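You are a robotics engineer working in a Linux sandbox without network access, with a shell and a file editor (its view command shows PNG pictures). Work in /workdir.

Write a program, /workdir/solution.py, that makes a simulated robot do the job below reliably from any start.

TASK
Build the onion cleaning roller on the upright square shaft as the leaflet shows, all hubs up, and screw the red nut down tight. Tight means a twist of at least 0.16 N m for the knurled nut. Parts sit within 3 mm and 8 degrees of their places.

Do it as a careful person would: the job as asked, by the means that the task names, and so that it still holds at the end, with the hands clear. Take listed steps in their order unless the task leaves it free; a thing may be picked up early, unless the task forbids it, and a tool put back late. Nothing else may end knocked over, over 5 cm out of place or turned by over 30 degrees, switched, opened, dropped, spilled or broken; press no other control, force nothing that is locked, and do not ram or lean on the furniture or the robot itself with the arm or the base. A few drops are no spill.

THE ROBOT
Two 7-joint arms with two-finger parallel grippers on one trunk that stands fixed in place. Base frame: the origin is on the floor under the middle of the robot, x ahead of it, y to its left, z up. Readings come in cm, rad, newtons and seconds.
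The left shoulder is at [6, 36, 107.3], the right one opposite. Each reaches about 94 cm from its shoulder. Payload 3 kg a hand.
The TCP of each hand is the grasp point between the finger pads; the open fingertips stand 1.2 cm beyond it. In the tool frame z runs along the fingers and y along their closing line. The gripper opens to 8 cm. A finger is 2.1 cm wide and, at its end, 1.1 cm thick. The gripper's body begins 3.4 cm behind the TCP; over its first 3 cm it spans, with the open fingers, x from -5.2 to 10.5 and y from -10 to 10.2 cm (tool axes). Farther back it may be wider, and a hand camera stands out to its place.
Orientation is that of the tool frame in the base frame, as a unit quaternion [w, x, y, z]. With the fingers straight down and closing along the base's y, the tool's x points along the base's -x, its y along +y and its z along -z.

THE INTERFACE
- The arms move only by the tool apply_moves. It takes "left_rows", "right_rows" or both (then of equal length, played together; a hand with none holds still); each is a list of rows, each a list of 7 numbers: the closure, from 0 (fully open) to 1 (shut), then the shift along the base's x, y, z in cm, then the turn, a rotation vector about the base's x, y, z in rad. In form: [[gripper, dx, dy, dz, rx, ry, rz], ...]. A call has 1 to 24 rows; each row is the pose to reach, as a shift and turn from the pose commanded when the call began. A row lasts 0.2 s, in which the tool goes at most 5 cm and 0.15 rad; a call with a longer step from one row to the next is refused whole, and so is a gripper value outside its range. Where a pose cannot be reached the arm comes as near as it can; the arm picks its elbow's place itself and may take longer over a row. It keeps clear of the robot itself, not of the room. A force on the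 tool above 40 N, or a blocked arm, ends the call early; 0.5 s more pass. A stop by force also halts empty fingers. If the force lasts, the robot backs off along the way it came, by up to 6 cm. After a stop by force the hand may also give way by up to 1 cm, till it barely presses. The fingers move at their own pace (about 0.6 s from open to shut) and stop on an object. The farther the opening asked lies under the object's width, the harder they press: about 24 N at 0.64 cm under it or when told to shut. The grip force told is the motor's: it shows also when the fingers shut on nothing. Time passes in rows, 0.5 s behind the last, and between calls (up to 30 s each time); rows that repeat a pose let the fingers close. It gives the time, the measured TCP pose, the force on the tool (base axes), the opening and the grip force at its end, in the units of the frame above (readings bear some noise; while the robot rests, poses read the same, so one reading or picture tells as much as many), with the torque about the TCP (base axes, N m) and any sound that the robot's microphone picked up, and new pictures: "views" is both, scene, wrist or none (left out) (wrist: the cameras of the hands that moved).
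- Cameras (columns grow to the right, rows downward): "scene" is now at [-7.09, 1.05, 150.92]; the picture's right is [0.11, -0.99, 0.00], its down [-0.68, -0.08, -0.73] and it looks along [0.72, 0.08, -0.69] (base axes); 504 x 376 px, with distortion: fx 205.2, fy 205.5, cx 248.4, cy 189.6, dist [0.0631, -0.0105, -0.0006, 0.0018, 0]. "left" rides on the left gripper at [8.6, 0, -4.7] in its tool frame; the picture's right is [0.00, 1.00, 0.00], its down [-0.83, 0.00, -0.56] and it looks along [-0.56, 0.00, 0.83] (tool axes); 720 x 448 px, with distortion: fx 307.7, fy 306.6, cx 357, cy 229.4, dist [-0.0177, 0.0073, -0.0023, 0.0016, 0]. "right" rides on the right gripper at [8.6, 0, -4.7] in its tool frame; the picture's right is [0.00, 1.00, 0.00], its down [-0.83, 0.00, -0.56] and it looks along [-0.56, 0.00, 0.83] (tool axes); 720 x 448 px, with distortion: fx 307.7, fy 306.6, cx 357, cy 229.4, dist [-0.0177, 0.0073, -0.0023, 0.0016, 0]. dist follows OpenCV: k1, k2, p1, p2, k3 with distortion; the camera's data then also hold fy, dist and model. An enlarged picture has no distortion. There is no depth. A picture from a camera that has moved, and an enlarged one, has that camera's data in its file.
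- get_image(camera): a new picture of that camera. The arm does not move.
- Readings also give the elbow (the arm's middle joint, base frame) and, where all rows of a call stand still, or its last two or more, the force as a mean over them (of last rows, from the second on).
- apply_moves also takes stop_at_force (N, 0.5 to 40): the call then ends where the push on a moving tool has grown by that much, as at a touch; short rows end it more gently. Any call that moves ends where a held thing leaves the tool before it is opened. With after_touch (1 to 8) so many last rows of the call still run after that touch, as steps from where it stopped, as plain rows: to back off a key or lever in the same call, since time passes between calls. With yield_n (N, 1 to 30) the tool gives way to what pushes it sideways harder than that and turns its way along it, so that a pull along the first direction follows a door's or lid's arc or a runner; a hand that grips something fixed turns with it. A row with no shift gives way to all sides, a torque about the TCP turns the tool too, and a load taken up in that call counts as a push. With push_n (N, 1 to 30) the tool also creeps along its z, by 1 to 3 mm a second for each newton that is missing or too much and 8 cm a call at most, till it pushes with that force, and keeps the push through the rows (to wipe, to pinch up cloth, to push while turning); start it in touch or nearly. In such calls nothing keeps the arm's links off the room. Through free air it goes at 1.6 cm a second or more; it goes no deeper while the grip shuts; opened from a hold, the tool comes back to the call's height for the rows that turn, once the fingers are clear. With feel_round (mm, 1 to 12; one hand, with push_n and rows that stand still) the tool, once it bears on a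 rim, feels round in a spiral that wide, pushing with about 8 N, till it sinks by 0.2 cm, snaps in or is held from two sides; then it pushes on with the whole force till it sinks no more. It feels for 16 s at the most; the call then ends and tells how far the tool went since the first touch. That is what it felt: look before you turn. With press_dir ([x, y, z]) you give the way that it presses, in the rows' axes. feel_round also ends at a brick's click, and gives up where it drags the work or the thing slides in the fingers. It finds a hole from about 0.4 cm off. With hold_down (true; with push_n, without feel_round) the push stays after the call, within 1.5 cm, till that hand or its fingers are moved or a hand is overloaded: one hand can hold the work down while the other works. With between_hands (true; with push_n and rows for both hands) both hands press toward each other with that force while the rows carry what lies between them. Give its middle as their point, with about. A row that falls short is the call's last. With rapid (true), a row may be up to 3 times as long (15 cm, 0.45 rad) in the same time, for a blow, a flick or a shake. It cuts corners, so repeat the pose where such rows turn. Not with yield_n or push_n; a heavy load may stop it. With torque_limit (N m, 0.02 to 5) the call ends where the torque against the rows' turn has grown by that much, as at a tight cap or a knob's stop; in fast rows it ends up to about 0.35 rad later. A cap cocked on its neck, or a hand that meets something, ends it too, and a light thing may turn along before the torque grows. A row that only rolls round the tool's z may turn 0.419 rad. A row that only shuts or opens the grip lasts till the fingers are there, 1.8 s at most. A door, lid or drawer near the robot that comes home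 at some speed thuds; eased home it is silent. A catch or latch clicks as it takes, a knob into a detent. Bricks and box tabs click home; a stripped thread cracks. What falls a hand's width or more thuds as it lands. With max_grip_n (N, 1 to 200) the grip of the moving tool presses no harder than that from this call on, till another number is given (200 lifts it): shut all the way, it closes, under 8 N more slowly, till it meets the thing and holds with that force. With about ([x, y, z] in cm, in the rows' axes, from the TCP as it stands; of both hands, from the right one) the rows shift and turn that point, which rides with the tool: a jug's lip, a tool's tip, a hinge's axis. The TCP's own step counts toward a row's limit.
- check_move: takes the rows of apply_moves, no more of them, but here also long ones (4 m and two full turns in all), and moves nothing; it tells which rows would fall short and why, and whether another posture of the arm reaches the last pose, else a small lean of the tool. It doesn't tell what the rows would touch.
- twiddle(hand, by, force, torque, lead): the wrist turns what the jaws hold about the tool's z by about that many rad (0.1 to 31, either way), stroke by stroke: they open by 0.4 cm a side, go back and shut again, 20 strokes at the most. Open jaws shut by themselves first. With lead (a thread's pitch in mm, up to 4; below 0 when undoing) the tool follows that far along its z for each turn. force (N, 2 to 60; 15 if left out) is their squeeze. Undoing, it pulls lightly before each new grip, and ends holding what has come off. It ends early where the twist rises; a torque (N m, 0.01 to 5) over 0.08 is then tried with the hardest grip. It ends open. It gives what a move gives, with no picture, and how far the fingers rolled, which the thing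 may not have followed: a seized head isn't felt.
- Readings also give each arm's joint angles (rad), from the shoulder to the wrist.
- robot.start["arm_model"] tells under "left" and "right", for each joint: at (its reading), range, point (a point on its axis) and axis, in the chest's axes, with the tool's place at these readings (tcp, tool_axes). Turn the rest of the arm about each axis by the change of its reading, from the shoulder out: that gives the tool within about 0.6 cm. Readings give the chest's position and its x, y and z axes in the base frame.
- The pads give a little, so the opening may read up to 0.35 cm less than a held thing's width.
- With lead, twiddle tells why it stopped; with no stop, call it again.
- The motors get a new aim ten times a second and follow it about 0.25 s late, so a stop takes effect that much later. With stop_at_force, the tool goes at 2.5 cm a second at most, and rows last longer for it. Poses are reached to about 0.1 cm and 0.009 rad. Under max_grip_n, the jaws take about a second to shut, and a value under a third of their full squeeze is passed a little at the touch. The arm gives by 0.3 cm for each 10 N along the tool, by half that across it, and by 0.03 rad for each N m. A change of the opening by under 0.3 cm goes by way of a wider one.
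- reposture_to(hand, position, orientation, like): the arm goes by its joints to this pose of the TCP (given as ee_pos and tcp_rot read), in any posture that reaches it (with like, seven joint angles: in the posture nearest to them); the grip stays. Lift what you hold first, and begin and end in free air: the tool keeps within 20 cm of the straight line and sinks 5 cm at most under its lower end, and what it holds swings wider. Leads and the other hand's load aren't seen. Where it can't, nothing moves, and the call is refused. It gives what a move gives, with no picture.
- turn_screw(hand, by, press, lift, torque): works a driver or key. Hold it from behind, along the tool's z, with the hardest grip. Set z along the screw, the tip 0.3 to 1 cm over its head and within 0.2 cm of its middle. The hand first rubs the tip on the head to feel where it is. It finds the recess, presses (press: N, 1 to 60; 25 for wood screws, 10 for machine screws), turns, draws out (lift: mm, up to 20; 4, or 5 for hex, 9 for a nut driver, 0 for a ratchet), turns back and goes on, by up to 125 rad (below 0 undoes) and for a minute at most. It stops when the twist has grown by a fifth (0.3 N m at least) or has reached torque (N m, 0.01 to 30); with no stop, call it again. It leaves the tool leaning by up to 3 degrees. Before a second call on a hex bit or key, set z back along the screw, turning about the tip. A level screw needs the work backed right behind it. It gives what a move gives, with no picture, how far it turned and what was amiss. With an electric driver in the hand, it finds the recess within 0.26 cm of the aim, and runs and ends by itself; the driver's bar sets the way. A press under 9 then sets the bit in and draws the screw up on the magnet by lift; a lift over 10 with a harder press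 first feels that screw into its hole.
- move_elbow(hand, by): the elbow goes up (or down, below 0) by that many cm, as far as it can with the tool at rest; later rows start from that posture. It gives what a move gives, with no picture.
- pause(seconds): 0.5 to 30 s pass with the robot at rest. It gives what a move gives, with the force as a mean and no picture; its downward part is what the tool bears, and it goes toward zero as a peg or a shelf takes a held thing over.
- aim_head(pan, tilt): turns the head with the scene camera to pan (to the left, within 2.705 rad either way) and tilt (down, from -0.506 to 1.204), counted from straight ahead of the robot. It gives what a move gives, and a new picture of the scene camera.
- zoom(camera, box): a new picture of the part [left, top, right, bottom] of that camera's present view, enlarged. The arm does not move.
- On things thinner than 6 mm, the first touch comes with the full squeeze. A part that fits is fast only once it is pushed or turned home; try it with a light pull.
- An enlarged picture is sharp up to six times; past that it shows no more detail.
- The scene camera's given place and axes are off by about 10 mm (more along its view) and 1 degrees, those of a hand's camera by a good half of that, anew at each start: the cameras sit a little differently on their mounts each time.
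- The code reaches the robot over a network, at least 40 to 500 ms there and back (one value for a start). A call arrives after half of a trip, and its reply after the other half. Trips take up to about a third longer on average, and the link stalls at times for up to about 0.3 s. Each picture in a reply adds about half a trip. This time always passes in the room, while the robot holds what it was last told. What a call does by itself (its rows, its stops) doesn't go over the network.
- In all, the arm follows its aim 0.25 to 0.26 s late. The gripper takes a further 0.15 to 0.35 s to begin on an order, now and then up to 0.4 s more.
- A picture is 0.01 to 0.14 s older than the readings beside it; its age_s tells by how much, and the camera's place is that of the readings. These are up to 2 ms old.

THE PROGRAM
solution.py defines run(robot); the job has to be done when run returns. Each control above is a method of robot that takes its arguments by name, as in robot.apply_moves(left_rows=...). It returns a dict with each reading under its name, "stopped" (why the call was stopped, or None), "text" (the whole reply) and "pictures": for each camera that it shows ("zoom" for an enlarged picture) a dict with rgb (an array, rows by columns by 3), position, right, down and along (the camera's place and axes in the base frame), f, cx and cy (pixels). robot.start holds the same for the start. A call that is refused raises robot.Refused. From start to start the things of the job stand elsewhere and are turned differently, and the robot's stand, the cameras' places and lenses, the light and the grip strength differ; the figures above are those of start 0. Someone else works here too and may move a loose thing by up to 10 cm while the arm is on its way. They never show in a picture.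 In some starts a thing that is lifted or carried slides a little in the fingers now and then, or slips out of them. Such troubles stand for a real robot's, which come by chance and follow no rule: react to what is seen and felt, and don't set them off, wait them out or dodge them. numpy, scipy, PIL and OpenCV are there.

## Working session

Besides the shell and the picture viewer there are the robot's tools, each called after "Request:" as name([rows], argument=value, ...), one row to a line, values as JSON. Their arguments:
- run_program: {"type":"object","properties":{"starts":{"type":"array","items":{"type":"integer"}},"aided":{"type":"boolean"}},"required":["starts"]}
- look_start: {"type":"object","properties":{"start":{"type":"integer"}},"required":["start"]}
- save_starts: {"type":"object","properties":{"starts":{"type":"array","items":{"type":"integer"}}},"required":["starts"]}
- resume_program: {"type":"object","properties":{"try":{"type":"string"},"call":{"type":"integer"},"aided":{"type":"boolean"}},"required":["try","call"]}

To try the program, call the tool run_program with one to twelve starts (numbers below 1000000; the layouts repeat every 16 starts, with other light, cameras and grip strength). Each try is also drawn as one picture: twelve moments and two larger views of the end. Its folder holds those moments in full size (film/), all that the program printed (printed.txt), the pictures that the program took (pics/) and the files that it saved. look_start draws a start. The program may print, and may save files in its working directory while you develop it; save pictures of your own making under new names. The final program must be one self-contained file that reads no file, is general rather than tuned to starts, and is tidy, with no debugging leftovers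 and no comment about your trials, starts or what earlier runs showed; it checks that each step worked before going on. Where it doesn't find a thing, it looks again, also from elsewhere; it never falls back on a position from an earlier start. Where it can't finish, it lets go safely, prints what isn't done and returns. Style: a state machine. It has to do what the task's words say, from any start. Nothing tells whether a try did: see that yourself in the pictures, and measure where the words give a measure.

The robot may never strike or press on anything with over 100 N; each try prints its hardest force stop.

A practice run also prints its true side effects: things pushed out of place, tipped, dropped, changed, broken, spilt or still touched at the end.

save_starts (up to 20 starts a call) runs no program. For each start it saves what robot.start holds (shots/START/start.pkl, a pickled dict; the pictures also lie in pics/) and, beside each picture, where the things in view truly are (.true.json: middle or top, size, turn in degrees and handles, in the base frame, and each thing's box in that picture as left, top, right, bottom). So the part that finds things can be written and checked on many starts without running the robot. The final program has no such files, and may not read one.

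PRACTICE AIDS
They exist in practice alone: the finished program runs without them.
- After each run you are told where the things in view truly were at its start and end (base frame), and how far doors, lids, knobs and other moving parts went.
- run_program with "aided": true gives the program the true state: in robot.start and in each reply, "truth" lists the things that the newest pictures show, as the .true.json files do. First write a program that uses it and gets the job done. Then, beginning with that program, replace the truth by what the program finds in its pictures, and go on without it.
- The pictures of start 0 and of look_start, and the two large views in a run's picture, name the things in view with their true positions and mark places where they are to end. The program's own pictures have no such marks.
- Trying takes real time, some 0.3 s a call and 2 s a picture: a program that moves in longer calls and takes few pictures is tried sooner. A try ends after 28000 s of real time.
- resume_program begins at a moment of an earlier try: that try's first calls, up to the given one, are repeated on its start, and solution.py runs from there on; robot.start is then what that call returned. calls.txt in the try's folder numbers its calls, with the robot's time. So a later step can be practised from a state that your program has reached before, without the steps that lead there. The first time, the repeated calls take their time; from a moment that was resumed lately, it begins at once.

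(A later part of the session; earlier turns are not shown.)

```bash
cd /workdir && sed -n 900,1300p solution.py
```

```text
    def margins(self, joints, poses, *what):
        return np.c_[self.clearance(joints, *what), 6 * self.arm.slack(joints, poses)]

    def go(self, poses, in_hand, part=None, on_shaft=False):
        """Adds a straight leg to each way; no way may get tighter than the arm stands now."""
        start, end = self.ways[-1], np.broadcast_to(poses, self.ways[-1].shape)
        self.ways.append(end)
        if not len(self.alive) or np.abs(end - start).max() < 1e-6:
            return self
        what = in_hand, part, on_shaft
        if self.floors is None:
            self.floors = np.minimum(self.margins(self.joints[:1], start[:1], *what) - 0.1, 0)
        for step in leg(start, end, 3.5, 0.25):
            before, target = self.joints[self.alive], step[self.alive]
            joints = self.arm.toward(self.arm.toward(before, target), target)
            margins = self.margins(joints, target, *what)
            self.joints[self.alive] = joints
            self.costs[self.alive] += 0.15 * np.linalg.norm(joints - before, axis=1)
            self.least[self.alive] = np.minimum(self.least[self.alive], margins.min(1))
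            self.alive = self.alive[np.all(margins > self.floors, 1)]
            if not len(self.alive):
                break
        return self

    def travel(self, poses, in_hand, part=None):
        """Adds a way to poses: straight where they are near, else over the shaft's height."""
        start, height = self.ways[-1], self.room.table + TRAVEL
        near = (apart(poses, start) < 5)[:, None]
        self.go(np.where(near, start, aloft(start, height)), in_hand, part)
        self.go(np.where(near, start, aloft(poses, height)), in_hand, part)
        return self.go(poses, in_hand, part)

    def ranked(self):
        """The ways that are left, the cheapest first, each as its waypoints and its last posture."""
        for index in self.alive[np.argsort((self.costs - self.least)[self.alive])]:
            yield [poses[index] for poses in self.ways[1:]], self.joints[index]

    def best(self):
        """The waypoints of the cheapest way, or None."""
        return next((way for way, _ in self.ranked()), None)


# ----------------------------------------------------------------------------- one hand

class Hand:
    """Moves one hand and takes its pictures."""

    def __init__(self, robot, name):
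        self.robot, self.name = robot, name
        self.arm = Arm(robot.start, name)
        self.mount = np.zeros(6)
        self.shaft = None       # the shaft's foot and yaw as this hand's camera measured them
        self.closure = 0.0
        self.pose = np.zeros(6)     # as commanded
        self.read(robot.start)
        self.reset()

    def read(self, reply):
        w, x, y, z = reply[f"{self.name}_tcp_rot"]
        axes = Rotation.from_quat([x, y, z, w]).as_matrix()
        self.measured = pose_of(reply[f"{self.name}_ee_pos"], axes, self.pose[3])
        self.joints = np.array(reply[f"{self.name}_joint angles"], float)
        self.opening = reply[f"{self.name}_gripper_width"]

    def reset(self):
        """Takes the measured pose for the commanded one."""
        self.pose, self.readings = self.measured, 1

    def imagined(self, pose, joints):
        """This hand as it would stand at a pose, in a posture near the given one."""
        hand = copy(self)
        for _ in range(3):
            joints = self.arm.toward(joints[None], pose[None])[0]
        hand.pose, hand.joints = pose, joints
        return hand

    def yaws(self, step):
        """Yaws that span the range of the wrist's last joint."""
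        sense = np.sign(self.arm.forward(self.joints[None])[3][0, 6, 2])
        middle = round(sense * (self.arm.limits[6].mean() - self.joints[6]) / step)
        return self.pose[3] + step * (middle + np.arange(-round(3.6 / step), round(3.6 / step) + 1))

    def play(self, poses, **options):
        """Plays poses as rows; tells whether the last one was reached."""
        poses, start = np.array(poses), self.pose
        turns = rotation_vector(tool_axes(poses) @ tool_axes(start).T)
        rows = np.c_[np.full(len(poses), self.closure), poses[:, :3] - start[:3], turns]
        reply = self.robot.apply_moves(**{f"{self.name}_rows": rows.tolist()}, **options)
        self.pose = poses[-1]
        self.read(reply)
        reached = not reply["stopped"] and apart(self.measured, self.pose) < 0.8
        if reached:     # the mean of the arm's small errors corrects what is taken to be commanded
            self.readings = min(self.readings + 1, 8)
            self.pose = self.pose + (self.measured - self.pose) / self.readings
        else:
            self.reset()
        if "row's line" in (reply["stopped"] or ""):
            line = poses[-1] - start
            self.pose = start + line * ((self.measured - start)[:3] @ line[:3]) / (line[:3] @ line[:3])
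        return reached

    def follow(self, waypoints, stride=4.0, **options):
        """Goes through the waypoints in straight legs; tells whether it got to the last one."""
        left = [pose for pose, before in zip(waypoints, [self.pose, *waypoints])
                if apart(pose, before) > 0.05]
        while left:
            poses = []
            while left and len(poses) < 20:
                steps = leg(poses[-1] if poses else self.pose, left[0], stride, 0.135)
                if len(poses) + len(steps) <= 20:
                    steps.append(left.pop(0))
                poses = (poses + steps)[:20]
            poses += poses[-1:] * (0 if left or options else 2)     # lets the arm come to rest
            if not self.play(poses, **options):
                return False
        return True

    def unwind(self):
        """Brings the elbow back over the arm, with the tool staying where it is."""
        x, y, z, w = Rotation.from_matrix(tool_axes(self.pose)).as_quat()
        with suppress(self.robot.Refused):
            self.read(self.robot.reposture_to(hand=self.name, position=self.pose[:3].tolist(),
                                              orientation=[w, x, y, z], like=PLAIN_POSTURE))
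            self.reset()

    def aim_fingers(self, opening):
        """Sets the opening for the moves that follow."""
        self.closure = float(np.clip(1 - opening / OPENING, 0, 1))

    def set_fingers(self, opening):
        self.aim_fingers(opening)
        return self.play([self.pose])

    def look(self):
        return View(self.robot.get_image(camera=self.name)["pictures"][self.name], self.mount)

    def look_close(self, point, span):
        """An enlarged picture that shows span cm, top to bottom, round a point."""
        lens = self.robot.start["pictures"][self.name]
        size = np.array(np.shape(lens["rgb"])[1::-1])
        local = ((point - self.measured[:3]) @ tool_axes(self.measured) - CAMERA_PLACE) @ CAMERA_AXES
        local = (local - self.mount[:3]) @ turn(self.mount[3:])
        half = np.clip(span / 2 * lens["f"] / local[2], 38, size[1] / 2 - 2) * np.array([1.6, 1])
        middle = np.clip(local[:2] / local[2] * lens["f"] + [lens["cx"], lens["cy"]], half, size - half)
        box = np.r_[middle - half, middle + half].tolist()
        return View(self.robot.zoom(camera=self.name, box=box)["pictures"]["zoom"], self.mount)


# ----------------------------------------------------------------------------- the job

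class State(Enum):
    FIND_SHAFT = auto()
    SURVEY = auto()
    APPROACH = auto()
    DRAG = auto()
    TURN_OVER = auto()
    GRIP = auto()
    CARRY = auto()
    SET_DOWN = auto()
    THREAD = auto()
    SET_NUT = auto()
    TIGHTEN = auto()
    CHECK = auto()
    DONE = auto()


# How often a state may be entered during one step of the leaflet; eight times if not listed.
TRIES = {State.FIND_SHAFT: 5, State.APPROACH: 48, State.DRAG: 36, State.GRIP: 12, State.CARRY: 24,
         State.CHECK: 16}


class Stuck(Exception):
    """The job cannot go on."""


class Job:
    """The state machine; each state is the method of its name and returns the next state."""

    def __init__(self, robot):
        self.robot = robot
        self.hands = [Hand(robot, name) for name in HANDS]
        self.hand = None            # the working hand
        self.room = None
        self.views = []             # the pictures in which the shaft is sought
        self.step = 0
        self.tries = Counter()
        self.part = None            # the part that is being fetched
        self.to_drag = []           # the drags that may bring it within reach
        self.contact = None         # the pose that grips it
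        self.tipping = None         # the way on from there, if it is to be turned over
        self.missed = []            # the poses at which this step's grips have failed
        self.taken_from = None      # the part and the pose at which it left the table
        self.held = None            # its place and axes in the tool frame, while it is held
        self.over_shaft = None      # the pose that holds it over the shaft
        self.fitted = False         # whether it was felt to go on the shaft
        self.unseen = False         # whether the last look did not show it there
        self.nut_height = None

    def run(self, state=State.FIND_SHAFT):
        while state is not State.DONE:
            self.tries[state] += 1
            if self.tries[state] > TRIES.get(state, 8):
                raise Stuck(f"{state.name.lower()} did not succeed")
            state = getattr(self, state.name.lower())()

    def give_up(self):
        """Puts down what is held and takes the hand away."""
        if self.held is not None:
            self.set_down()
        if self.hand is not None:
            self.rest(self.hand)

    @property
    def kind(self):
        return STEPS[self.step]

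    @property
    def seat(self):
        """The height at which this step's part belongs."""
        return SEAT + sum(kind.height for kind in STEPS[:self.step])

    @property
    def opening(self):
        return 2 * (self.kind.grip_radius + FINGER_GAP)

    # ------------------------------------------------------------------ moving about

    def other(self, hand):
        return self.hands[1 - HANDS.index(hand.name)]

    def by_distance(self, point):
        return sorted(self.hands, key=lambda hand: np.linalg.norm(hand.arm.shoulder - point))

    def rest_pose(self, hand):
        return np.r_[hand.arm.shoulder[:2] + [38, 0], self.room.table + TRAVEL + 12, 0, 0, 0]

    def rest(self, hand):
        """Takes a hand out of the way; on the way there, its elbow is brought in."""
        if self.is_resting(hand):
            return
        pose = self.rest_pose(hand)
        pose[3] = min(hand.yaws(0.1), key=lambda yaw: abs(wrap(yaw)))
        hand.follow([aloft(hand.pose, self.room.table + TRAVEL), pose + np.r_[11, 0, 0, 0, 0, 0]])
        if abs(hand.joints[2]) > 0.2:
            hand.unwind()
        hand.follow([pose])

    def is_resting(self, hand):
        return np.linalg.norm((hand.pose - self.rest_pose(hand))[:3]) < 2

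    def rehearse(self, hand, costs, board_gap=0.8):
        idle = self.rest_pose(self.other(hand))[:3] + 10 * UP
        return Rehearsal(hand, self.room, idle, costs, board_gap)

    def reach(self, poses, costs):
        """Takes the empty hand to the best of these poses; tells whether it got there."""
        way = self.rehearse(self.hand, costs).travel(poses, finger_balls(OPENING)).best()
        return way is not None and self.hand.follow(way)

    def use(self, hand):
        """Makes this the working hand, with the other at rest and its camera calibrated."""
        if hand is not self.hand:
            self.rest(self.other(hand))
            self.hand = hand
        if hand.shaft is None:
            self.calibrate_camera()
        self.room.foot, self.room.yaw = hand.shaft

    # ------------------------------------------------------------------ looking

    def calibrate_camera(self):
        """Looks at the base plate's screws from the poses that tell most about the camera's mount."""
        hand, room, sightings = self.hand, self.room, []
        random, count = np.random.default_rng(0), 600
        middle, known = room.on_shaft(SCREW_TOP), np.eye(9)
        hand.aim_fingers(OPENING)
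        for _ in range(30):
            bold = min(len(sightings) + 2, 4) / 4
            poses = viewpoints(middle, random.choice(hand.yaws(0.1), count),
                               random.uniform(-0.55, 0.55, (count, 3)) * [bold, bold, 0],
                               random.uniform((-0.6, -0.45, 1), (0.6, 0.1, 1), (count, 3)),
                               random.uniform(30, 46, count))
            eyes = poses[:, :3] + tool_axes(poses) @ CAMERA_PLACE - middle
            poses = poses[(poses[:, 2] > room.table + TRAVEL + 4 * (len(sightings) < 3))
                          & (np.hypot(eyes[:, 0], eyes[:, 1]) < 0.6 * bold * eyes[:, 2])]
            screws = middle + CORNERS * SCREW_HALF
            doubt = np.trace(np.linalg.inv(known + information(poses, screws)), axis1=1, axis2=2)
            if not self.reach(poses, 8 * np.log(doubt)):
                continue
            view = hand.look_close(middle, 20 if len(sightings) < 3 else 18)
            found = find_screws(view, middle)
            if len(found) < 3:
                continue
            sightings = sightings[-7:] + [(view, found)]
            mount, centre, yaw, misfit = calibrate(sightings, middle)
            if np.any(np.abs(mount) > MOUNT_PLAY):      # something else was taken for a screw
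                sightings.clear()
                continue
            hand.mount, middle = mount, centre
            known = known + information(hand.measured[None], screws)[0]
            if len(sightings) >= 6 and misfit < 0.5:
                hand.shaft = middle - UP * SCREW_TOP, yaw
                return
        raise Stuck(f"the {hand.name} camera could not measure the shaft's base plate")

    def look_down_at(self, point, height):
        """A picture of the table round a point, from as straight above as the arm allows."""
        hand = self.hand
        hand.aim_fingers(OPENING)
        yaws, leans, aims = combinations(hand.yaws(0.3), (0.0, 0.3, 0.6), (-0.35, 0.0))
        poses = viewpoints(point, yaws, turn_z(yaws)[:, :, 1] * leans[:, None],
                           np.c_[0 * aims, aims, 1 + 0 * aims], height)
        self.reach(poses, 4 * np.abs(leans - aims - 0.6) - aims)
        return hand.look()

    def relist(self, part, view):
        """Lists anew what a near picture shows round a part; gives the part if it is still there."""
        room = self.room
        seen = find_parts(view, room, part.place, 9, self.hand.opening)
        room.parts = distinct(seen, [other for other in room.parts if other is not part])
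        return next((other for other in seen
                     if other.kind is part.kind and np.linalg.norm(other.place - part.place) < 2.2), None)

    def inspect(self, part, view):
        """The part as measured in a near picture, or None where it has gone."""
        room, found = self.room, self.relist(part, view)
        measured = found or Part(part.kind, part.place)
        if measure_loose(view, room, measured, view.fingers(self.hand.opening)) and found is None:
            room.parts = distinct([measured], room.parts)   # a sheen has hidden its colour
            return measured
        return found

    def measure_held(self):
        """Measures where the part sits in the fingers; it may have slid down or swung."""
        hand, kind, (place, axes) = self.hand, self.kind, self.held
        view = hand.look_close(hand.measured[:3] + tool_axes(hand.measured) @ (place + axes[:, 2]), 8)
        tcp, tool = view.tool()
        pose = tcp + tool @ place - 0.25 * UP, tool @ axes
        for spread in ((0.6, 0.1, 0.7, 0.01, 0.2, 0.3), (0.9, 0.1, 0.9, 0.01, 0.6, 0.5)):
            place, axes, score = fit_part(view, kind, *pose, spread, tool, view.fingers(hand.opening))
            if score > 0.35:
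                break
        self.held = (place - tcp) @ tool, tool.T @ axes

    def find_on_shaft(self):
        """The part as it is seen in its seat or on top of the shaft, or None."""
        hand, room, kind = self.hand, self.room, self.kind
        view = hand.look_close(room.on_shaft(self.seat + kind.height), 12)
        hidden = view.fingers(hand.opening)
        place, axes, _ = fit_part(view, kind, room.on_shaft(self.seat + 0.2), turn_z(room.yaw),
                                  (0.06, 0.06, 0.9, 0, 0, 0.03), hidden=hidden)
        seated = colour_share(view, room, kind, place) > (0.35 if self.fitted else 0.6)
        if seated and (self.fitted or self.seat > SQUARE_TOP - 2):
            return Part(kind, place, axes=axes)
        view = hand.look_close(room.on_shaft(STUD_TOP), 12)
        hidden = view.fingers(hand.opening)
        top, turned, score = fit_part(view, kind, room.on_shaft(SQUARE_TOP - 0.2), np.eye(3),
                                      (0.6, 0.6, 1.4, 0.55, 0.55, np.pi / 4), hidden=hidden)
        if score > 0.42 and colour_share(view, room, kind, top) > 0.4:
            return Part(kind, top, axes=turned)
        return Part(kind, place, axes=axes) if seated else None

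    # ------------------------------------------------------------------ choosing ways

    def choose(self, parts):
        """The first of these parts that a hand can grip, as (part, hand, way), or None."""
        for part in parts:
            for hand in self.by_distance(part.place):
                way = self.plan_turning(hand, part) if part.hub_down else self.plan_grip(hand, part)
                if way is not None:
                    return part, hand, way
        return None

    def plan_grip(self, hand, part, on_shaft=False):
        """A way to a grip on the part from which the hand can go on to thread it, or None."""
        yaws, leans = combinations(hand.yaws(0.15), LEANS)
        poses, fingers = grip_poses(part, yaws, leans), finger_balls(self.opening)
        costs = 3 * leans + sum(20 * (apart(poses, missed) < 4) for missed in self.missed)
        rehearsal = self.rehearse(hand, costs).travel(backed_off(poses, HOVER), fingers)
        rehearsal.go(poses, fingers, part, on_shaft)
        for way, joints in islice(rehearsal.ranked(), 10):
            if on_shaft or self.can_thread(hand, joints, way[-1], part):
                return way
        return None

    def can_thread(self, hand, joints, contact, part):
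        """Whether the hand, having gripped the part at contact, can take it to the shaft."""
        lifted = hand.imagined(backed_off(contact, HOVER / 2), joints)
        square = part.kind.square and part.axes is not None
        return self.plan_placing(lifted, as_held(part, contact), square=square, part=part) is not None

    def plan_turning(self, hand, part):
        """A way that grips a hub-down part by its rim and holds it, tipped, over a free spot; or None."""
        room, grips = self.room, rim_poses(part, hand.yaws(np.pi / 4))
        deep, wide = combinations((-10, -5, 0, 5, 10), np.arange(-25, 26, 5))
        spots = room.middle + np.c_[deep, wide, 0 * deep] @ room.axes.T
        merits = self.ease(part, spots) + 3 * np.minimum(room.room_round(spots, part), 5)
        grip, spot, yaws = combinations(np.arange(len(grips)), np.argsort(-merits)[:8], hand.yaws(0.45))
        in_hand = np.r_[finger_balls(OPENING), part_balls(part.kind, *as_held(part, grips[0]))]
        hover = backed_off(grips[grip], HOVER)
```

```bash
cd /workdir && sed -n 1300,1650p solution.py
```

```text
        hover = backed_off(grips[grip], HOVER)
        ends = np.c_[spots[spot] + UP * TIP_HEIGHT, yaws, 0 * yaws, np.full(len(yaws), TIP_LEAN)]
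        rehearsal = self.rehearse(hand, -0.3 * merits[spot]).travel(hover, in_hand, part)
        rehearsal.go(grips[grip], in_hand, part).go(hover, in_hand, part)
        return rehearsal.travel(ends, in_hand, part).best()

    def ease(self, part, places):
        """How good these places are for a part: near an arm, and clear of what hems it in."""
        room = self.room
        reach = np.min([np.linalg.norm(places - hand.arm.shoulder, axis=1) for hand in self.hands], 0)
        ease = (np.minimum((room.board[:3] - places) @ room.back, 12)
                + np.minimum(np.linalg.norm(places - room.foot, axis=1), 20) - np.maximum(reach - 84, 0))
        if part.kind is not self.kind:      # it only lies in the way
            ease += np.minimum(np.linalg.norm(places - self.part.place, axis=1), 24)
        return ease

    def plan_drag(self, hand, part, board_gap):
        """A way to draw a part to where it can be gripped, or else to an easier place; or None."""
        room, start, axes, next_best = self.room, part.place, part.axes, None
        angles, distances = combinations(np.arange(18) * np.pi / 9, (8, 5))
        shifts = turn_z(angles) @ room.back * distances[:, None]
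        gains = self.ease(part, start + shifts) - self.ease(part, start[None])
        for gain, shift in sorted(zip(gains, shifts), key=lambda pair: -pair[0]):
            if not room.can_slide(part, shift):
                continue
            part.place, part.axes = np.r_[(start + shift)[:2], room.table], part.tilt.T @ axes
            frees = self.choose([part]) is not None if part.kind is self.kind else gain > 1
            part.place, part.axes = start, axes
            if frees or (gain > 1 and next_best is None):
                way = self.plan_stroke(hand, part, shift, board_gap)
                if way is not None and frees:
                    return way
                next_best = next_best or way
        return next_best

    def plan_stroke(self, hand, part, shift, board_gap):
        """A way that sets a fingertip on the part and draws it by this shift, or None."""
        fingers = finger_balls(OPENING)
        yaws, leans, sides = combinations(hand.yaws(0.1), np.linspace(0.2, 1.2, 11), (-1, 1))
        poses = np.concatenate([touch_poses(point, yaws, leans, sides) for point in drag_points(part, shift)])
        ends = poses + np.r_[shift, 0, 0, 0]
        rehearsal = self.rehearse(hand, poses[:, 5], board_gap).travel(raised(ends, 1.5), fingers, part)
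        for pose in (raised(poses, 1.5), poses, ends):
            rehearsal.go(pose, fingers, part)
        return rehearsal.best()

    def list_drags(self, part):
        """Lists the drags that may free a part, each as (part, hand, gap to keep from the leaflet).

        The part itself comes first, then its nearest neighbours, then a tighter way to the part.
        """
        def distance(other):
            return np.linalg.norm(other.place - part.place)

        hands = [hand for hand in self.by_distance(part.place)
                 if np.linalg.norm(hand.arm.shoulder - part.place) < 99]
        near = sorted((other for other in self.room.parts if 0 < distance(other) < 20), key=distance)
        self.part = part
        self.to_drag = ([(part, hand, 0.1) for hand in hands]
                        + [(other, self.by_distance(other.place)[0], 0.3) for other in near[:2]]
                        + [(part, hand, gap) for gap in (-0.6, -1.5, -2.2) for hand in hands])
        return State.DRAG if self.to_drag else State.SURVEY

    def plan_placing(self, hand, held, spot=None, square=False, part=None):
        """A way that holds the part upright over the shaft, or a spot on the table, and lowers it.

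        With square, its bore is lined up with the shaft; part is given while it lies on the table.
        """
        (place, axes), on_shaft = held, spot is None
        target = self.room.on_shaft(STUD_TOP + 2) if on_shaft else spot + 3 * UP
        now = tool_axes(hand.pose) @ axes
        first, count = (self.room.yaw, 4) if square else (np.arctan2(now[1, 0], now[0, 0]), 16)
        tools = turn_z(first + np.arange(count) * 2 * np.pi / count) @ axes.T
        poses = pose_of(target - tools @ place, tools, hand.pose[3])
        poses = np.concatenate([poses + [0, 0, 0, turns * 2 * np.pi, 0, 0] for turns in (-1, 0, 1)])
        poses = poses[np.abs(poses[:, 3] - hand.yaws(0.1).mean()) < 3.7]
        in_hand = np.r_[finger_balls(2 * self.kind.grip_radius), part_balls(self.kind, place, axes)]
        rehearsal = self.rehearse(hand, -2.0 * (apart(poses, hand.pose) < 3))
        rehearsal.travel(poses, in_hand, part)
        return rehearsal.go(raised(poses, -6.5 if on_shaft else -3), in_hand, None, on_shaft).best()

    # ------------------------------------------------------------------ holding

    def holds(self):
        return abs(self.hand.opening - 2 * self.kind.grip_radius + 0.13) < 0.3

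    def let_go(self):
        self.hand.set_fingers(self.opening)
        self.held = None

    def held_height(self):
        """The height of the held part's underside over the table."""
        pose = self.hand.measured
        return pose[2] + tool_axes(pose)[2] @ self.held[0] - self.room.table

    def lower_to(self, height, stride, force, give_way=False):
        """Lowers the held part, from where the hand was pushed to if it is to give way.

        Tells whether it got there untouched.
        """
        goal = raised(self.hand.pose, height - self.held_height())
        if give_way:
            goal[:2] = self.hand.measured[:2]
        return self.hand.follow([goal], stride, stop_at_force=force)

    # ------------------------------------------------------------------ the states

    def find_shaft(self):
        """Finds the base plate and the leaflet in the first pictures, or by looking round."""
        attempt = self.tries[State.FIND_SHAFT]
        if attempt == 1:
            pictures = list(self.robot.start["pictures"].values())
        else:
            pan = (0.0, 0.7, -0.7, 0.0)[attempt - 2]
            pictures = [self.robot.aim_head(pan=pan, tilt=0.8)["pictures"]["scene"]]
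            for hand in self.hands:
                hand.follow([np.r_[hand.arm.shoulder[:2] + [42, 0], hand.pose[2], pan, 0, 0.1 * attempt]])
                pictures.append(hand.look().picture)
        self.views = self.views[-3:] + [View(picture) for picture in pictures]
        plate = find_plate(self.views)
        board = None if plate is None else find_board(self.views, plate - UP * PLATE_TOP)
        if board is None:
            return State.FIND_SHAFT
        self.room = Room(plate - UP * PLATE_TOP, board)
        self.use(self.by_distance(plate)[0])
        return State.SURVEY

    def survey(self):
        """Lists the loose parts; each new survey looks from other places."""
        room, seen, views = self.room, [], []
        deep, wide = ((0, 21), (-10, 27), (10, 29))[(self.tries[State.SURVEY] - 1) % 3]
        spots = room.middle + deep * room.back + np.outer((-wide, 0, wide), np.cross(room.back, UP))
        for spot in sorted(spots, key=lambda spot: self.by_distance(spot)[0] is not self.hand):
            self.use(self.by_distance(spot)[0])
            views.append(self.look_down_at(spot, 42))
            seen += find_parts(views[-1], room, spot, 27, self.hand.opening)
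        room.parts = distinct(seen)
        room.board = find_board(views, room.foot, room.board)
        return State.APPROACH

    def approach(self):
        """Chooses a part and a way to it, goes over it and measures it."""
        if abs(self.hand.joints[2]) > 0.8:      # the elbow has swung far out
            self.rest(self.hand)
        parts = sorted((part for part in self.room.parts if part.kind is self.kind),
                       key=lambda part: np.linalg.norm(part.place - self.room.foot))
        if len(parts) < (1 if self.tries[State.SURVEY] else STEPS[self.step:].count(self.kind)):
            return State.SURVEY
        # The growing stack would shut the nearest part in, so the others wait till dragging fails.
        choice = self.choose(parts if self.tries[State.DRAG] > 3 else parts[:1])
        if choice is None:
            if self.is_resting(self.hand):
                return self.list_drags(parts[0])
            self.rest(self.hand)    # more may be in reach from there
            return State.APPROACH
        part, hand, way = choice
        calibrated = hand.shaft is not None
        self.use(hand)
        hand.aim_fingers(OPENING if part.hub_down else self.opening)
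        if not (calibrated and hand.follow(way[:3])):
            return State.APPROACH
        self.part = self.inspect(part, hand.look())
        if self.part is None or not self.part.lies_like(part):
            return State.APPROACH
        self.contact, self.tipping = way[3] + np.r_[self.part.place - part.place, 0, 0, 0], way[4:]
        if part.hub_down:
            return State.TURN_OVER
        return State.GRIP if self.can_thread(hand, hand.joints, self.contact, self.part) else State.APPROACH

    def drag(self):
        """Presses a fingertip on a part that is out of reach or in the way, and draws it along."""
        part, hand, board_gap = self.to_drag.pop(0)
        self.use(hand)
        part = self.inspect(part, self.look_down_at(part.place, 34))
        if part is None:
            return State.APPROACH
        way = self.plan_drag(hand, part, board_gap)
        if way is None:
            return State.DRAG if self.to_drag else State.SURVEY
        near, above, touch, end = way[2:]
        if (hand.follow(way[:2]) and hand.follow([near], 0.5, stop_at_force=6)
                and hand.follow([above], 0.5, stop_at_force=6)):
            hand.follow([raised(touch, 0.3)], stride=0.2, stop_at_force=4)
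            rows = [hand.pose] * 8 + leg(hand.pose, hand.pose + end - touch, 0.55, 1)
            hand.play(rows, push_n=4, press_dir=[0, 0, -1])     # presses first, then draws
            hand.reset()
            part.place = np.r_[part.place[:2] + (hand.pose - touch)[:2], self.room.table]
        hand.follow([aloft(near, hand.pose[2]), way[1]], stride=2.0)
        self.inspect(part, self.look_down_at(part.place, 34))
        return State.APPROACH

    def turn_over(self):
        """Grips a hub-down part by its rim, tips it past upright and lets it fall on its flat side."""
        hand, part = self.hand, self.part
        if (hand.follow([self.contact], stride=0.4, stop_at_force=6) and hand.set_fingers(0)
                and hand.opening > 5 and hand.follow(self.tipping[:-1], stride=2.5)):
            hand.follow(self.tipping[-1:], stride=0.5, stop_at_force=6)
            part.place, part.axes = np.r_[hand.pose[:2], self.room.table], None
        hand.set_fingers(OPENING)
        hand.follow([raised(hand.pose, HOVER)], stride=1.0, stop_at_force=8)
        self.relist(part, self.look_down_at(part.place, 34))
        return State.APPROACH

    def grip(self):
        hand, part = self.hand, self.part
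        down = (hand.follow([backed_off(self.contact, 2.4)])
                and hand.follow([self.contact], stride=0.4, stop_at_force=6))
        if not (down and hand.set_fingers(0) and self.holds()):
            self.let_go()
            hand.follow([backed_off(self.contact, HOVER)])
            self.missed.append(self.contact)
            if part not in self.room.parts:
                return State.CHECK
            return State.APPROACH if len(self.missed) % 3 else self.list_drags(part)
        self.held = as_held(part, hand.measured)
        if part in self.room.parts:     # else it hangs on the shaft, and has to go straight up
            self.room.parts.remove(part)
            self.taken_from = part, self.contact
            hand.follow([backed_off(self.contact, HOVER / 2)])
        else:
            hand.follow([raised(self.contact, HOVER)], stride=1.0)
        return State.CARRY

    def carry(self):
        """Takes the part over the shaft and lines it up, as it is seen to sit in the fingers."""
        hand = self.hand
        if not self.holds():
            self.let_go()
            return State.CHECK
        way = self.plan_placing(hand, self.held, square=self.kind.square)
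        if way is None:
            return State.SET_DOWN
        if hand.follow(way[:-1]) and self.holds():
            self.measure_held()
            way = self.plan_placing(hand, self.held, square=self.kind.square)
            if way is not None and apart(way[-2], hand.pose) < 0.9:
                self.over_shaft = way[-2]
                return State.SET_NUT if self.kind is NUT else State.THREAD
        return State.CARRY

    def set_down(self):
        """Puts the part back where it was taken from, to be gripped anew."""
        hand, height, (part, contact) = self.hand, self.room.table + TRAVEL, self.taken_from
        way = (self.plan_placing(hand, self.held, part.place)
               or [aloft(hand.pose, height), aloft(contact, height), raised(contact, 3), contact])
        hand.follow(way[:2])
        hand.follow([way[2]], stride=0.5, stop_at_force=8)
        hand.follow([way[3]], stride=0.3, stop_at_force=4)
        self.let_go()
        hand.follow([raised(hand.pose, 3), way[1]])
        part.axes = None
        self.room.parts.append(part)
        return self.list_drags(part) if contact[5] > 0.2 else State.APPROACH

    def thread(self):
        """Lowers the part on the shaft as far as the hand's palm allows, and lets it slide home."""
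        hand, (place, axes) = self.hand, self.held
        palm = (PALM + place[2] - 0.6) / -axes[2, 2]
        release = max(self.seat + 0.1, STUD_TOP - palm, SQUARE_TOP - self.kind.height - 1.2)
        deep_enough = max(release + 0.3, SQUARE_TOP - 0.9)
        if hand.follow([raised(self.over_shaft, -1.0)]) and self.lower_to(SQUARE_TOP + 0.8, 0.5, 6):
            for touches in range(4):    # at each touch the shaft's taper draws the hand to the middle
                if (self.lower_to(release, 0.25, 8, touches > 0) or self.held_height() < deep_enough
                        or not self.holds()):
                    break
        if self.holds() and self.held_height() > deep_enough:
            hand.follow([self.over_shaft], stride=1.0)
            return State.CARRY
        self.fitted = self.holds()
        self.let_go()
        return State.CHECK

    def set_nut(self):
        """Sets the nut on the stud and feels that the stud is in its bore."""
        hand, on_stud = self.hand, STUD_TOP - 0.45
        if hand.follow([raised(self.over_shaft, -1.0)]):
            self.lower_to(self.seat, 0.12, 3)
        if self.holds() and on_stud < self.held_height() < STUD_TOP + 0.5:
            hand.play([hand.pose] * 5, push_n=6, press_dir=[0, 0, -1], feel_round=4)
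            hand.reset()
        if not self.holds():
            return State.CARRY
        if self.held_height() > on_stud:
            hand.follow([self.over_shaft], stride=1.0)
            return State.CARRY
        self.nut_height, self.held = self.held_height(), None
        return State.TIGHTEN

    def tighten(self):
        """Turns the nut down, stroke by stroke, till the twist rises to what is asked."""
        hand, room = self.hand, self.room
        upright = np.r_[room.on_shaft(self.nut_height + 1.65), hand.pose[3], 0, 0]
        askew = np.abs((upright - hand.pose) * [1, 1, 0.3, 5, 5, 5]).max() > 0.2
        if askew or hand.opening > self.opening - 0.5:
            self.let_go()
            hand.follow([aloft(hand.pose, upright[2] + 2), raised(upright, 2)])
            hand.follow([upright], stride=0.4, stop_at_force=6)
        for _ in range(5):
            reply = self.robot.twiddle(hand=hand.name, by=31, force=SQUEEZE, torque=TWIST,
                                       lead=THREAD_PITCH_MM)
            hand.read(reply)
            hand.reset()
            if reply["stopped"]:
                break
        self.fitted = "torque asked for" in (reply["stopped"] or "")
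        self.let_go()
        return State.CHECK

    def check(self):
        """Looks whether the part lies in its seat; only then does the next step begin."""
        hand, room, kind = self.hand, self.room, self.kind
        height = room.table + TRAVEL + 1
        hand.follow([aloft(hand.pose, height)])
        if apart(hand.pose, np.r_[room.foot[:2], height, hand.pose[3], 0, 0]) > 3 or self.unseen:
            yaws = hand.yaws(0.3)
            self.reach(np.array([np.r_[room.foot[:2], height, yaw, 0, 0] for yaw in yaws]),
                       3 * np.abs(np.abs(yaws - hand.pose[3]) - 1.2 * self.unseen))
        part = self.find_on_shaft()
        self.unseen = part is None and (self.fitted or not self.unseen)
        if part is None:
            return State.CHECK if self.unseen else State.SURVEY
        above = part.place[2] - room.table - self.seat
        if kind is NUT and not (self.fitted and above < 0.4):
            self.nut_height = self.seat + above
            return State.TIGHTEN
        if above > 0.7:
            way = self.plan_grip(hand, part, on_shaft=True)
            hand.aim_fingers(self.opening)
            if way is None or not hand.follow(way[:3]):
                return State.CHECK
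            self.part, self.contact, self.fitted = part, way[3], False
            return State.GRIP
        self.step, self.fitted, self.missed = self.step + 1, False, []
        self.tries.clear()
        room.stack, room.stack_radius = self.seat, max(room.stack_radius, kind.radius)
        if self.step < len(STEPS):
            return State.APPROACH
        self.rest(hand)
        return State.DONE


def run(robot):
    job = Job(robot)
    try:
        job.run()
    except (Stuck, robot.Refused) as reason:
        print(f"Not done: {reason}. Still to fit: {', '.join(kind.name for kind in STEPS[job.step:])}.")
        with suppress(robot.Refused):
            job.give_up()
```

View /workdir/runs/037_start222/film.png

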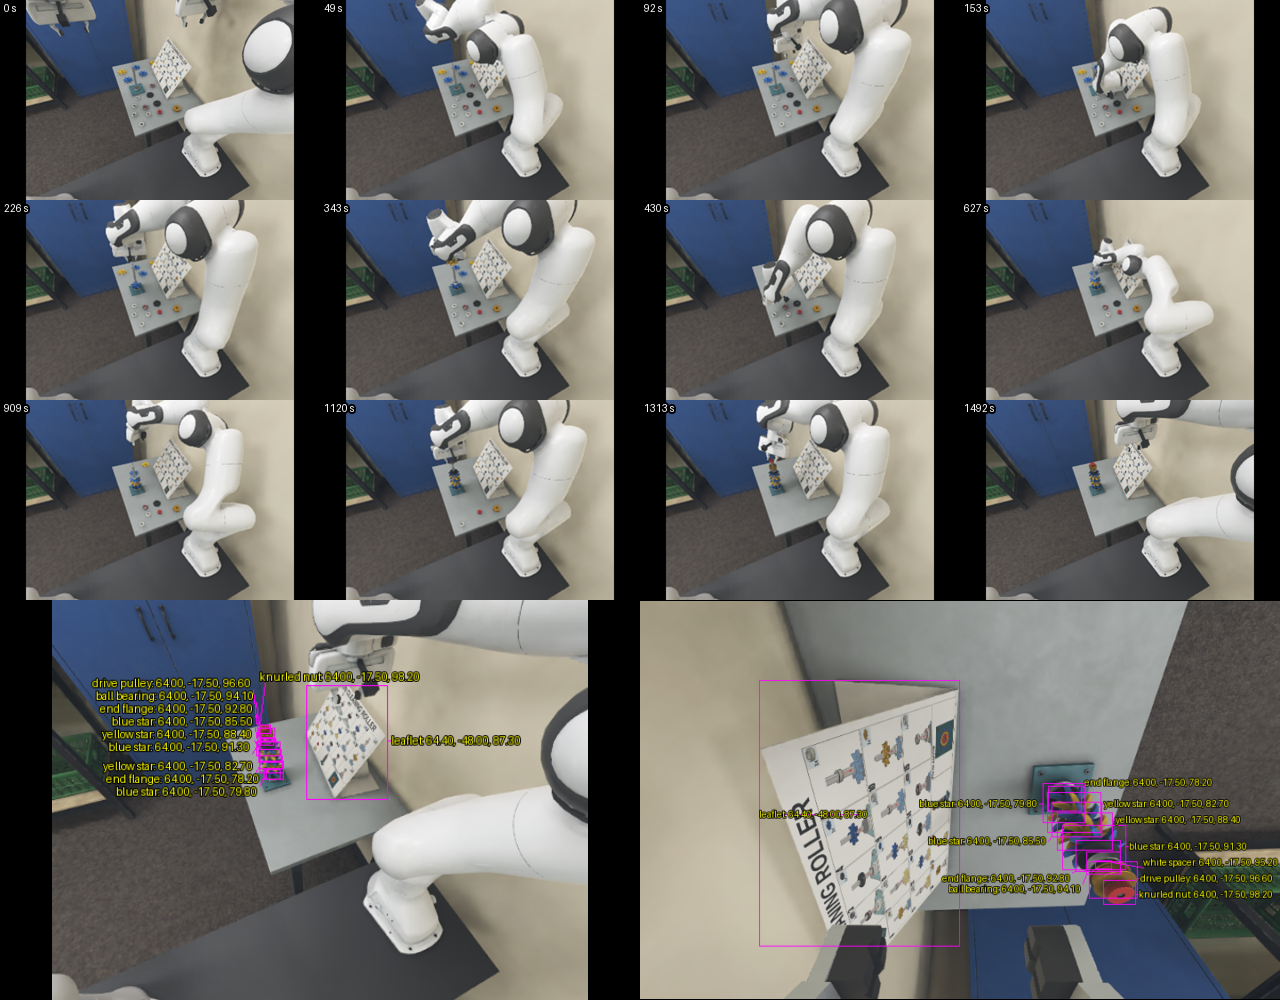

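```bash
cd /workdir && cp solution.py dev/solution_final_036.py && cat build.sh && ls src dev && cat dev/lg.sh dev/sum.sh && cat src/*debug* 2>/dev/null | head -120
```

```text
#!/bin/sh
# build.sh [final]
cd /workdir
python3 - "$1" <<'P'
import sys, glob
s='\n\n'.join(open(f).read().rstrip('\n')+'\n' for f in sorted(glob.glob('src/*.py')))
if sys.argv[1]!='final': s+=open('dev/debug.py').read()
if sys.argv[1] not in ('final',''): s+=open(sys.argv[1]).read()
open('solution.py','w').write(s); compile(s,'solution.py','exec'); print(len(s.splitlines()),'lines')
P
dev:
a1.py
a2.py
a3.py
a4.py
a5.py
a6.py
a7.py
a8.py
a9.py
common.py
debug.py
drop.py
e1.py
e2.py
e3.py
ed.py
flip.py
geo.py
kin.py
layouts.pkl
lg.sh
lib.py
mock.py
mockall.sh
plate.py
resume.py
resume2.py
seq.py
show.py
slips.py
solution_final_036.py
src_027
src_031
src_033
src_036
stop3.py
sum.sh
t1.py
t10.py
t11.py
t12.py
t13.py
t14.py
t15.py
t16.py
t17.py
t18.py
t19.py
t2.py
t20.py
t21.py
t22.py
t23.py
t24.py
t25.py
t26.py
t3.py
t30.py
t31.py
t32.py
t33.py
t34.py
t35.py
t36.py
t37.py
t38.py
t39.py
t4.py
t40.py
t41.py
t42.py
t43.py
t44.py
t45.py
t46.py
t47.py
t48.py
t49.py
t5.py
t50.py
t51.py
t52.py
t53.py
t54.py
t55.py
t56.py
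t57.py
t58.py
t59.py
t6.py
t60.py
t7.py
t8.py
t9.py
x1.py

src:
10_base.py
20_parts.py
30_arm.py
40_plan.py
50_hand.py
60_job.py
#!/bin/sh
# lg.sh RUN FROM TO [moves]
awk -v a=$2 -v b=$3 '$1>=a && $1<=b' /workdir/runs/$1/log.txt | { if [ -n "$4" ]; then sed 's/ e \[[^]]*\]//; s/ q \[[^]]*\]//'; else grep -v "  move\|screws\|calibrate\|reposture"; fi; } | tr -s ' ' | sed 's/array//g' | cut -c1-${W:-170}
#!/bin/sh
# sum.sh RUN : condensed course of a try
for d in /workdir/runs/$1*; do
L=$d/log.txt; [ -f $L ] || continue
echo "== $d"
awk '/^ *[0-9]+ +[0-9.]+ [A-Z_]+ [0-9]/{s=substr($3,1,2); if($3=="SET_DOWN")s="SD"; if($3=="SET_NUT")s="SN"; a[$4]=a[$4] " " s; if(!($4 in t))t[$4]=$2} END{for(i=0;i<16;i++) if(a[i]!=" AP GR CA TH CH" && a[i]!="") printf "%d(%d):%s | ", i,t[i],a[i]; print ""}' $L
grep "stopped in\|Traceback\|Error" $L | grep -v "changed by as much\|it sank and bears" | sed 's/ e \[.*q \[[^]]*\]//' | cut -c1-230
grep "twiddle\|reposture" $L | sed 's/{.*}//' | cut -c1-110 | tr '\n' ';'; echo
echo "touches: $(grep -c 'changed by as much' $L)"; cat $d/printed.txt | tail -3
done
```

```bash
cd /workdir && ./build.sh && cat dev/debug.py
```

```text
1736 lines


# ---- DEBUG ----
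import pickle as _pk, time as _time, traceback as _tb
np.set_printoptions(legacy="1.25", precision=2, suppress=True, linewidth=200)
_LOG = []; _TXT = open('log.txt', 'w'); _N = [0]; _T = [0.0]; _JOB = [None]; _TRUTH = [None]
def _say(*a):
    print('%4d %6.1f' % (_N[0], _T[0]), *a, file=_TXT); _TXT.flush()
def _pack(view):
    p = dict(view.picture); p['png'] = cv2.imencode('.jpg', np.asarray(p.pop('rgb'), np.uint8), [1, 96])[1]; return p
_CMD = {}
def _meas(h, r):
    w, x, y, z = r[h + '_tcp_rot']; return np.array(r[h + '_ee_pos']), Rotation.from_quat([x, y, z, w]).as_matrix()
def _err(h, rows, r):
    p, R = _CMD[h]; m, M = _meas(h, r); row = np.array(rows[-1])
    if r['stopped'] and 'measured one' in r['stopped']: _CMD[h] = m, M
    elif r['stopped'] and "row's line" in r['stopped']:
        d = row[1:4] / np.linalg.norm(row[1:4]); _CMD[h] = p + d * ((m - p) @ d), R
    else: _CMD[h] = p + row[1:4], turn(row[4:]) @ R
    p, R = _CMD[h]
    return np.r_[m - p, np.degrees(rotation_vector(M @ R.T))]
class _Spy:
    def __init__(s, robot):
        for h in HANDS: _CMD[h] = _meas(h, robot.start)
        s.r = robot; s.start = robot.start; s.Refused = robot.Refused
    def __getattr__(s, name):
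        def call(**kw):
            r = getattr(s.r, name)(**kw); _N[0] += 1; _T[0] = r.get('t', _T[0]) or _T[0]
            if r.get('truth'): _TRUTH[0] = r['truth']
            if name == 'apply_moves':
                h = 'left' if 'left_rows' in kw else 'right'
                _say('   move', h, len(kw[h + '_rows']), {k: v for k, v in kw.items() if 'rows' not in k}, r[h + '_ee_pos'], 'e', _err(h, kw[h + '_rows'], r), 'F', r[h + '_wrist_force'], 'w', r[h + '_gripper_width'], 'q', np.array(r[h + '_joint angles']), r['stopped'] or '', r.get('heard') or '')
            elif name not in ('zoom', 'get_image'):
                for h in HANDS:
                    if kw.get('hand') == h: _CMD[h] = _meas(h, r)
                _say('  ', name, kw, r['stopped'], ' | '.join(l for l in r['text'].split('\n') if not l.startswith(('left', 'right', 'chest', 'head', 'truth')))[:300])
            return r
        return call
def _wrap(name):
    f = globals()[name]
    def g(*a, **k):
        t = _time.process_time(); r = f(*a, **k); job = _JOB[0]; dt = round(_time.process_time() - t, 1)
        e = dict(f=name, n=_N[0], step=job.step, state=job._state, truth=_TRUTH[0])
        if job.hand: e.update(hand=job.hand.name, mount=job.hand.mount.copy(), opening=job.hand.opening, foot=job.room.foot, yaw=job.room.yaw, board=job.room.board, stack=job.room.stack, stack_radius=job.room.stack_radius)
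        if name == 'fit_part':
            e.update(pic=_pack(a[0]), kind=a[1].name, args=a[2:6], out=r); _LOG.append(e)
            _say('  fit', a[1].name, 'place', r[0], 'moved', r[0] - a[2], 'turn', np.degrees(rotation_vector(r[1] @ a[3].T)), 'score %.2f' % r[2], dt)
        elif name == 'find_parts':
            e.update(pic=_pack(a[0]), args=a[2:], out=[(p.kind.name, p.place, p.score) for p in r]); _LOG.append(e)
            _say('  parts', [(p.kind.name.split()[0], *p.place[:2].round(1).tolist(), round(float(p.score), 2)) for p in r], dt)
        elif name == 'colour_share':
            _say('  colour', r)
        elif name == 'find_screws':
            e.update(pic=_pack(a[0]), args=a[1:], out=r); _LOG.append(e); _say('  screws', len(r))
        else: _say(' ', name, r, dt)
        return r
    globals()[name] = g
for _n in ('colour_share', 'fit_part', 'find_parts', 'find_screws', 'calibrate', 'find_board', 'find_plate'): _wrap(_n)
_CK = {}; _STOP = [99]
def _snap(job, name):
    r = job.room
    return _pk.dumps(dict(state=name, step=job.step, hand=job.hand.name, held=job.held,
        hands=[{k: v for k, v in h.__dict__.items() if k in ('mount', 'shaft', 'closure', 'pose')} for h in job.hands],
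        room={k: v for k, v in r.__dict__.items() if k != 'parts'}, parts=[(p.kind.name, p.place, p.score) for p in r.parts],
        extra={k: v for k, v in job.__dict__.items() if isinstance(v, np.ndarray)}))
def _state(name):
    f = getattr(Job, name)
    def g(self, *a):
        if name in ('approach', 'survey', 'carry', 'set_nut', 'tighten', 'check', 'thread', 'grip'): _CK[_N[0]] = _snap(self, name)
        if self.step >= _STOP[0]: raise SystemExit
        _JOB[0] = self; self._state = name; _say(name.upper(), self.step, STEPS[min(self.step, 15)].name); return f(self, *a)
    setattr(Job, name, g)
for _s in State:
    if hasattr(Job, _s.name.lower()): _state(_s.name.lower())
_best = Rehearsal.best
def _b(self):
    r = _best(self); _say('   plan', len(self.alive), '/', len(self.costs), r and (round(self.least[self.alive[np.argmin((self.costs - self.least)[self.alive])]], 2), r[-1])); return r
Rehearsal.best = _b
_run = run
def run(robot):
    t = _time.time()
    if 'arm_model' in robot.start:
        _pk.dump({**robot.start, 'pictures': {c: {**{k: v for k, v in p.items() if k != 'rgb'}, 'shape': p['rgb'].shape} for c, p in robot.start['pictures'].items()}}, open('first.pkl', 'wb'))
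    try: _run(_Spy(robot))
    except SystemExit: pass
    except Exception: _tb.print_exc(); _say(_tb.format_exc())
    finally:
        _pk.dump(_LOG, open('log.pkl', 'wb')); _pk.dump(_CK, open('ck.pkl', 'wb')); print('calls', _N[0], 'sim', _T[0], 'real', round(_time.time() - t), 'cpu', round(_time.process_time()))
```

Request:
run_program(starts=[222,238])

```text
start 222: the program ran to its end; ended at 1107 s after 340 calls; force stops 0; side effects: none; picture: runs/038_start222/film.png
truly, at the start (base frame, cm): ball bearing middle [62.8, -30.9, 74.6], turned -138.0 degrees; end flange middle [54.2, -25.4, 74.6], turned -162.0 degrees; blue star middle [77.7, -13.8, 74.9], turned -171.0 degrees; white spacer middle [54.5, -15.1, 74.5], turned 172.0 degrees; yellow star middle [90.2, -11.4, 74.9], turned -164.0 degrees; white spacer middle [48.1, -10.7, 74.5], turned 163.0 degrees; blue star middle [91.9, -25.3, 74.9], turned -162.0 degrees; white spacer middle [40.9, -8.5, 74.5], turned -168.0 degrees; yellow star middle [92.8, -43.6, 74.9], turned -179.0 degrees; white spacer middle [31.8, -10.9, 74.5], turned 169.0 degrees; blue star middle [80.9, -28.7, 74.9], turned 180.0 degrees; end flange middle [44.2, -27.2, 74.6], turned -161.0 degrees; ball bearing middle [44.0, -17.8, 74.6], turned -173.0 degrees; white spacer middle [37.4, -17.7, 74.5], turned 169.0 degrees; drive pulley middle [33.9, -38.4, 74.8], turned 167.0 degrees; knurled nut middle [36.0, -25.7, 74.8], turned -6.0 degrees
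truly, at the end (base frame, cm): ball bearing middle [64.0, -17.5, 77.0], turned -110.0 degrees; end flange middle [64.0, -17.5, 78.2], turned -180.0 degrees; blue star middle [64.0, -17.5, 79.8], turned 180.0 degrees; white spacer middle [64.0, -17.5, 81.2], turned 175.0 degrees; yellow star middle [64.0, -17.5, 82.7], turned 180.0 degrees; white spacer middle [64.0, -17.5, 84.1], turned 164.0 degrees; blue star middle [64.0, -17.5, 91.3], turned -91.0 degrees; yellow star middle [64.0, -17.5, 88.4], turned -180.0 degrees; blue star middle [64.0, -17.5, 85.5], turned -179.0 degrees; end flange middle [64.0, -17.5, 92.8], turned 180.0 degrees; ball bearing middle [64.0, -17.4, 94.1], turned -173.0 degrees; white spacer middle [64.0, -17.5, 89.9], turned -164.0 degrees; drive pulley middle [64.0, -17.5, 96.6], turned -179.0 degrees; knurled nut middle [64.0, -17.5, 98.2], turned -52.0 degrees; leaflet middle [64.3, -48.1, 87.3], turned 174.0 degrees
calls 340 sim 1106.8 real 816 cpu 275

start 238: the program ran to its end; ended at 1313 s after 364 calls; force stops 2, the hardest at 40 N; side effects: none; picture: runs/038_start238/film.png
truly, at the start (base frame, cm): ball bearing middle [62.8, -30.9, 74.6], turned -138.0 degrees; end flange middle [54.2, -25.4, 74.6], turned -162.0 degrees; blue star middle [77.7, -13.8, 74.9], turned -171.0 degrees; white spacer middle [54.5, -15.1, 74.5], turned 172.0 degrees; yellow star middle [90.2, -11.4, 74.9], turned -164.0 degrees; white spacer middle [48.1, -10.7, 74.5], turned 163.0 degrees; blue star middle [91.9, -25.3, 74.9], turned -162.0 degrees; white spacer middle [40.9, -8.5, 74.5], turned -168.0 degrees; yellow star middle [92.8, -43.6, 74.9], turned -179.0 degrees; white spacer middle [31.8, -10.9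, 74.5], turned 169.0 degrees; blue star middle [80.9, -28.7, 74.9], turned 180.0 degrees; end flange middle [44.2, -27.2, 74.6], turned -161.0 degrees; ball bearing middle [44.0, -17.8, 74.6], turned -173.0 degrees; white spacer middle [37.4, -17.7, 74.5], turned 169.0 degrees; drive pulley middle [33.9, -38.4, 74.8], turned 167.0 degrees; knurled nut middle [36.0, -25.7, 74.8], turned -6.0 degrees
truly, at the end (base frame, cm): ball bearing middle [64.0, -17.5, 77.0], turned -100.0 degrees; end flange middle [64.0, -17.5, 78.2], turned -180.0 degrees; blue star middle [64.0, -17.5, 79.8], turned -180.0 degrees; white spacer middle [64.0, -17.5, 81.2], turned 172.0 degrees; yellow star middle [64.0, -17.5, 82.7], turned 180.0 degrees; white spacer middle [64.0, -17.5, 84.1], turned 165.0 degrees; blue star middle [64.0, -17.5, 91.3], turned -90.0 degrees; yellow star middle [64.0, -17.5, 88.4], turned 180.0 degrees; blue star middle [64.0, -17.5, 85.5], turned -180.0 degrees; end flange middle [64.0, -17.5, 92.8], turned -180.0 degrees; ball bearing middle [63.9, -17.5, 94.1], turned -151.0 degrees; drive pulley middle [64.0, -17.5, 96.6], turned -90.0 degrees; knurled nut middle [64.0, -17.5, 98.2], turned 63.0 degrees; leaflet middle [64.3, -48.0, 87.3], turned 173.0 degrees
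calls 364 sim 1313.1 real 917 cpu 307
```

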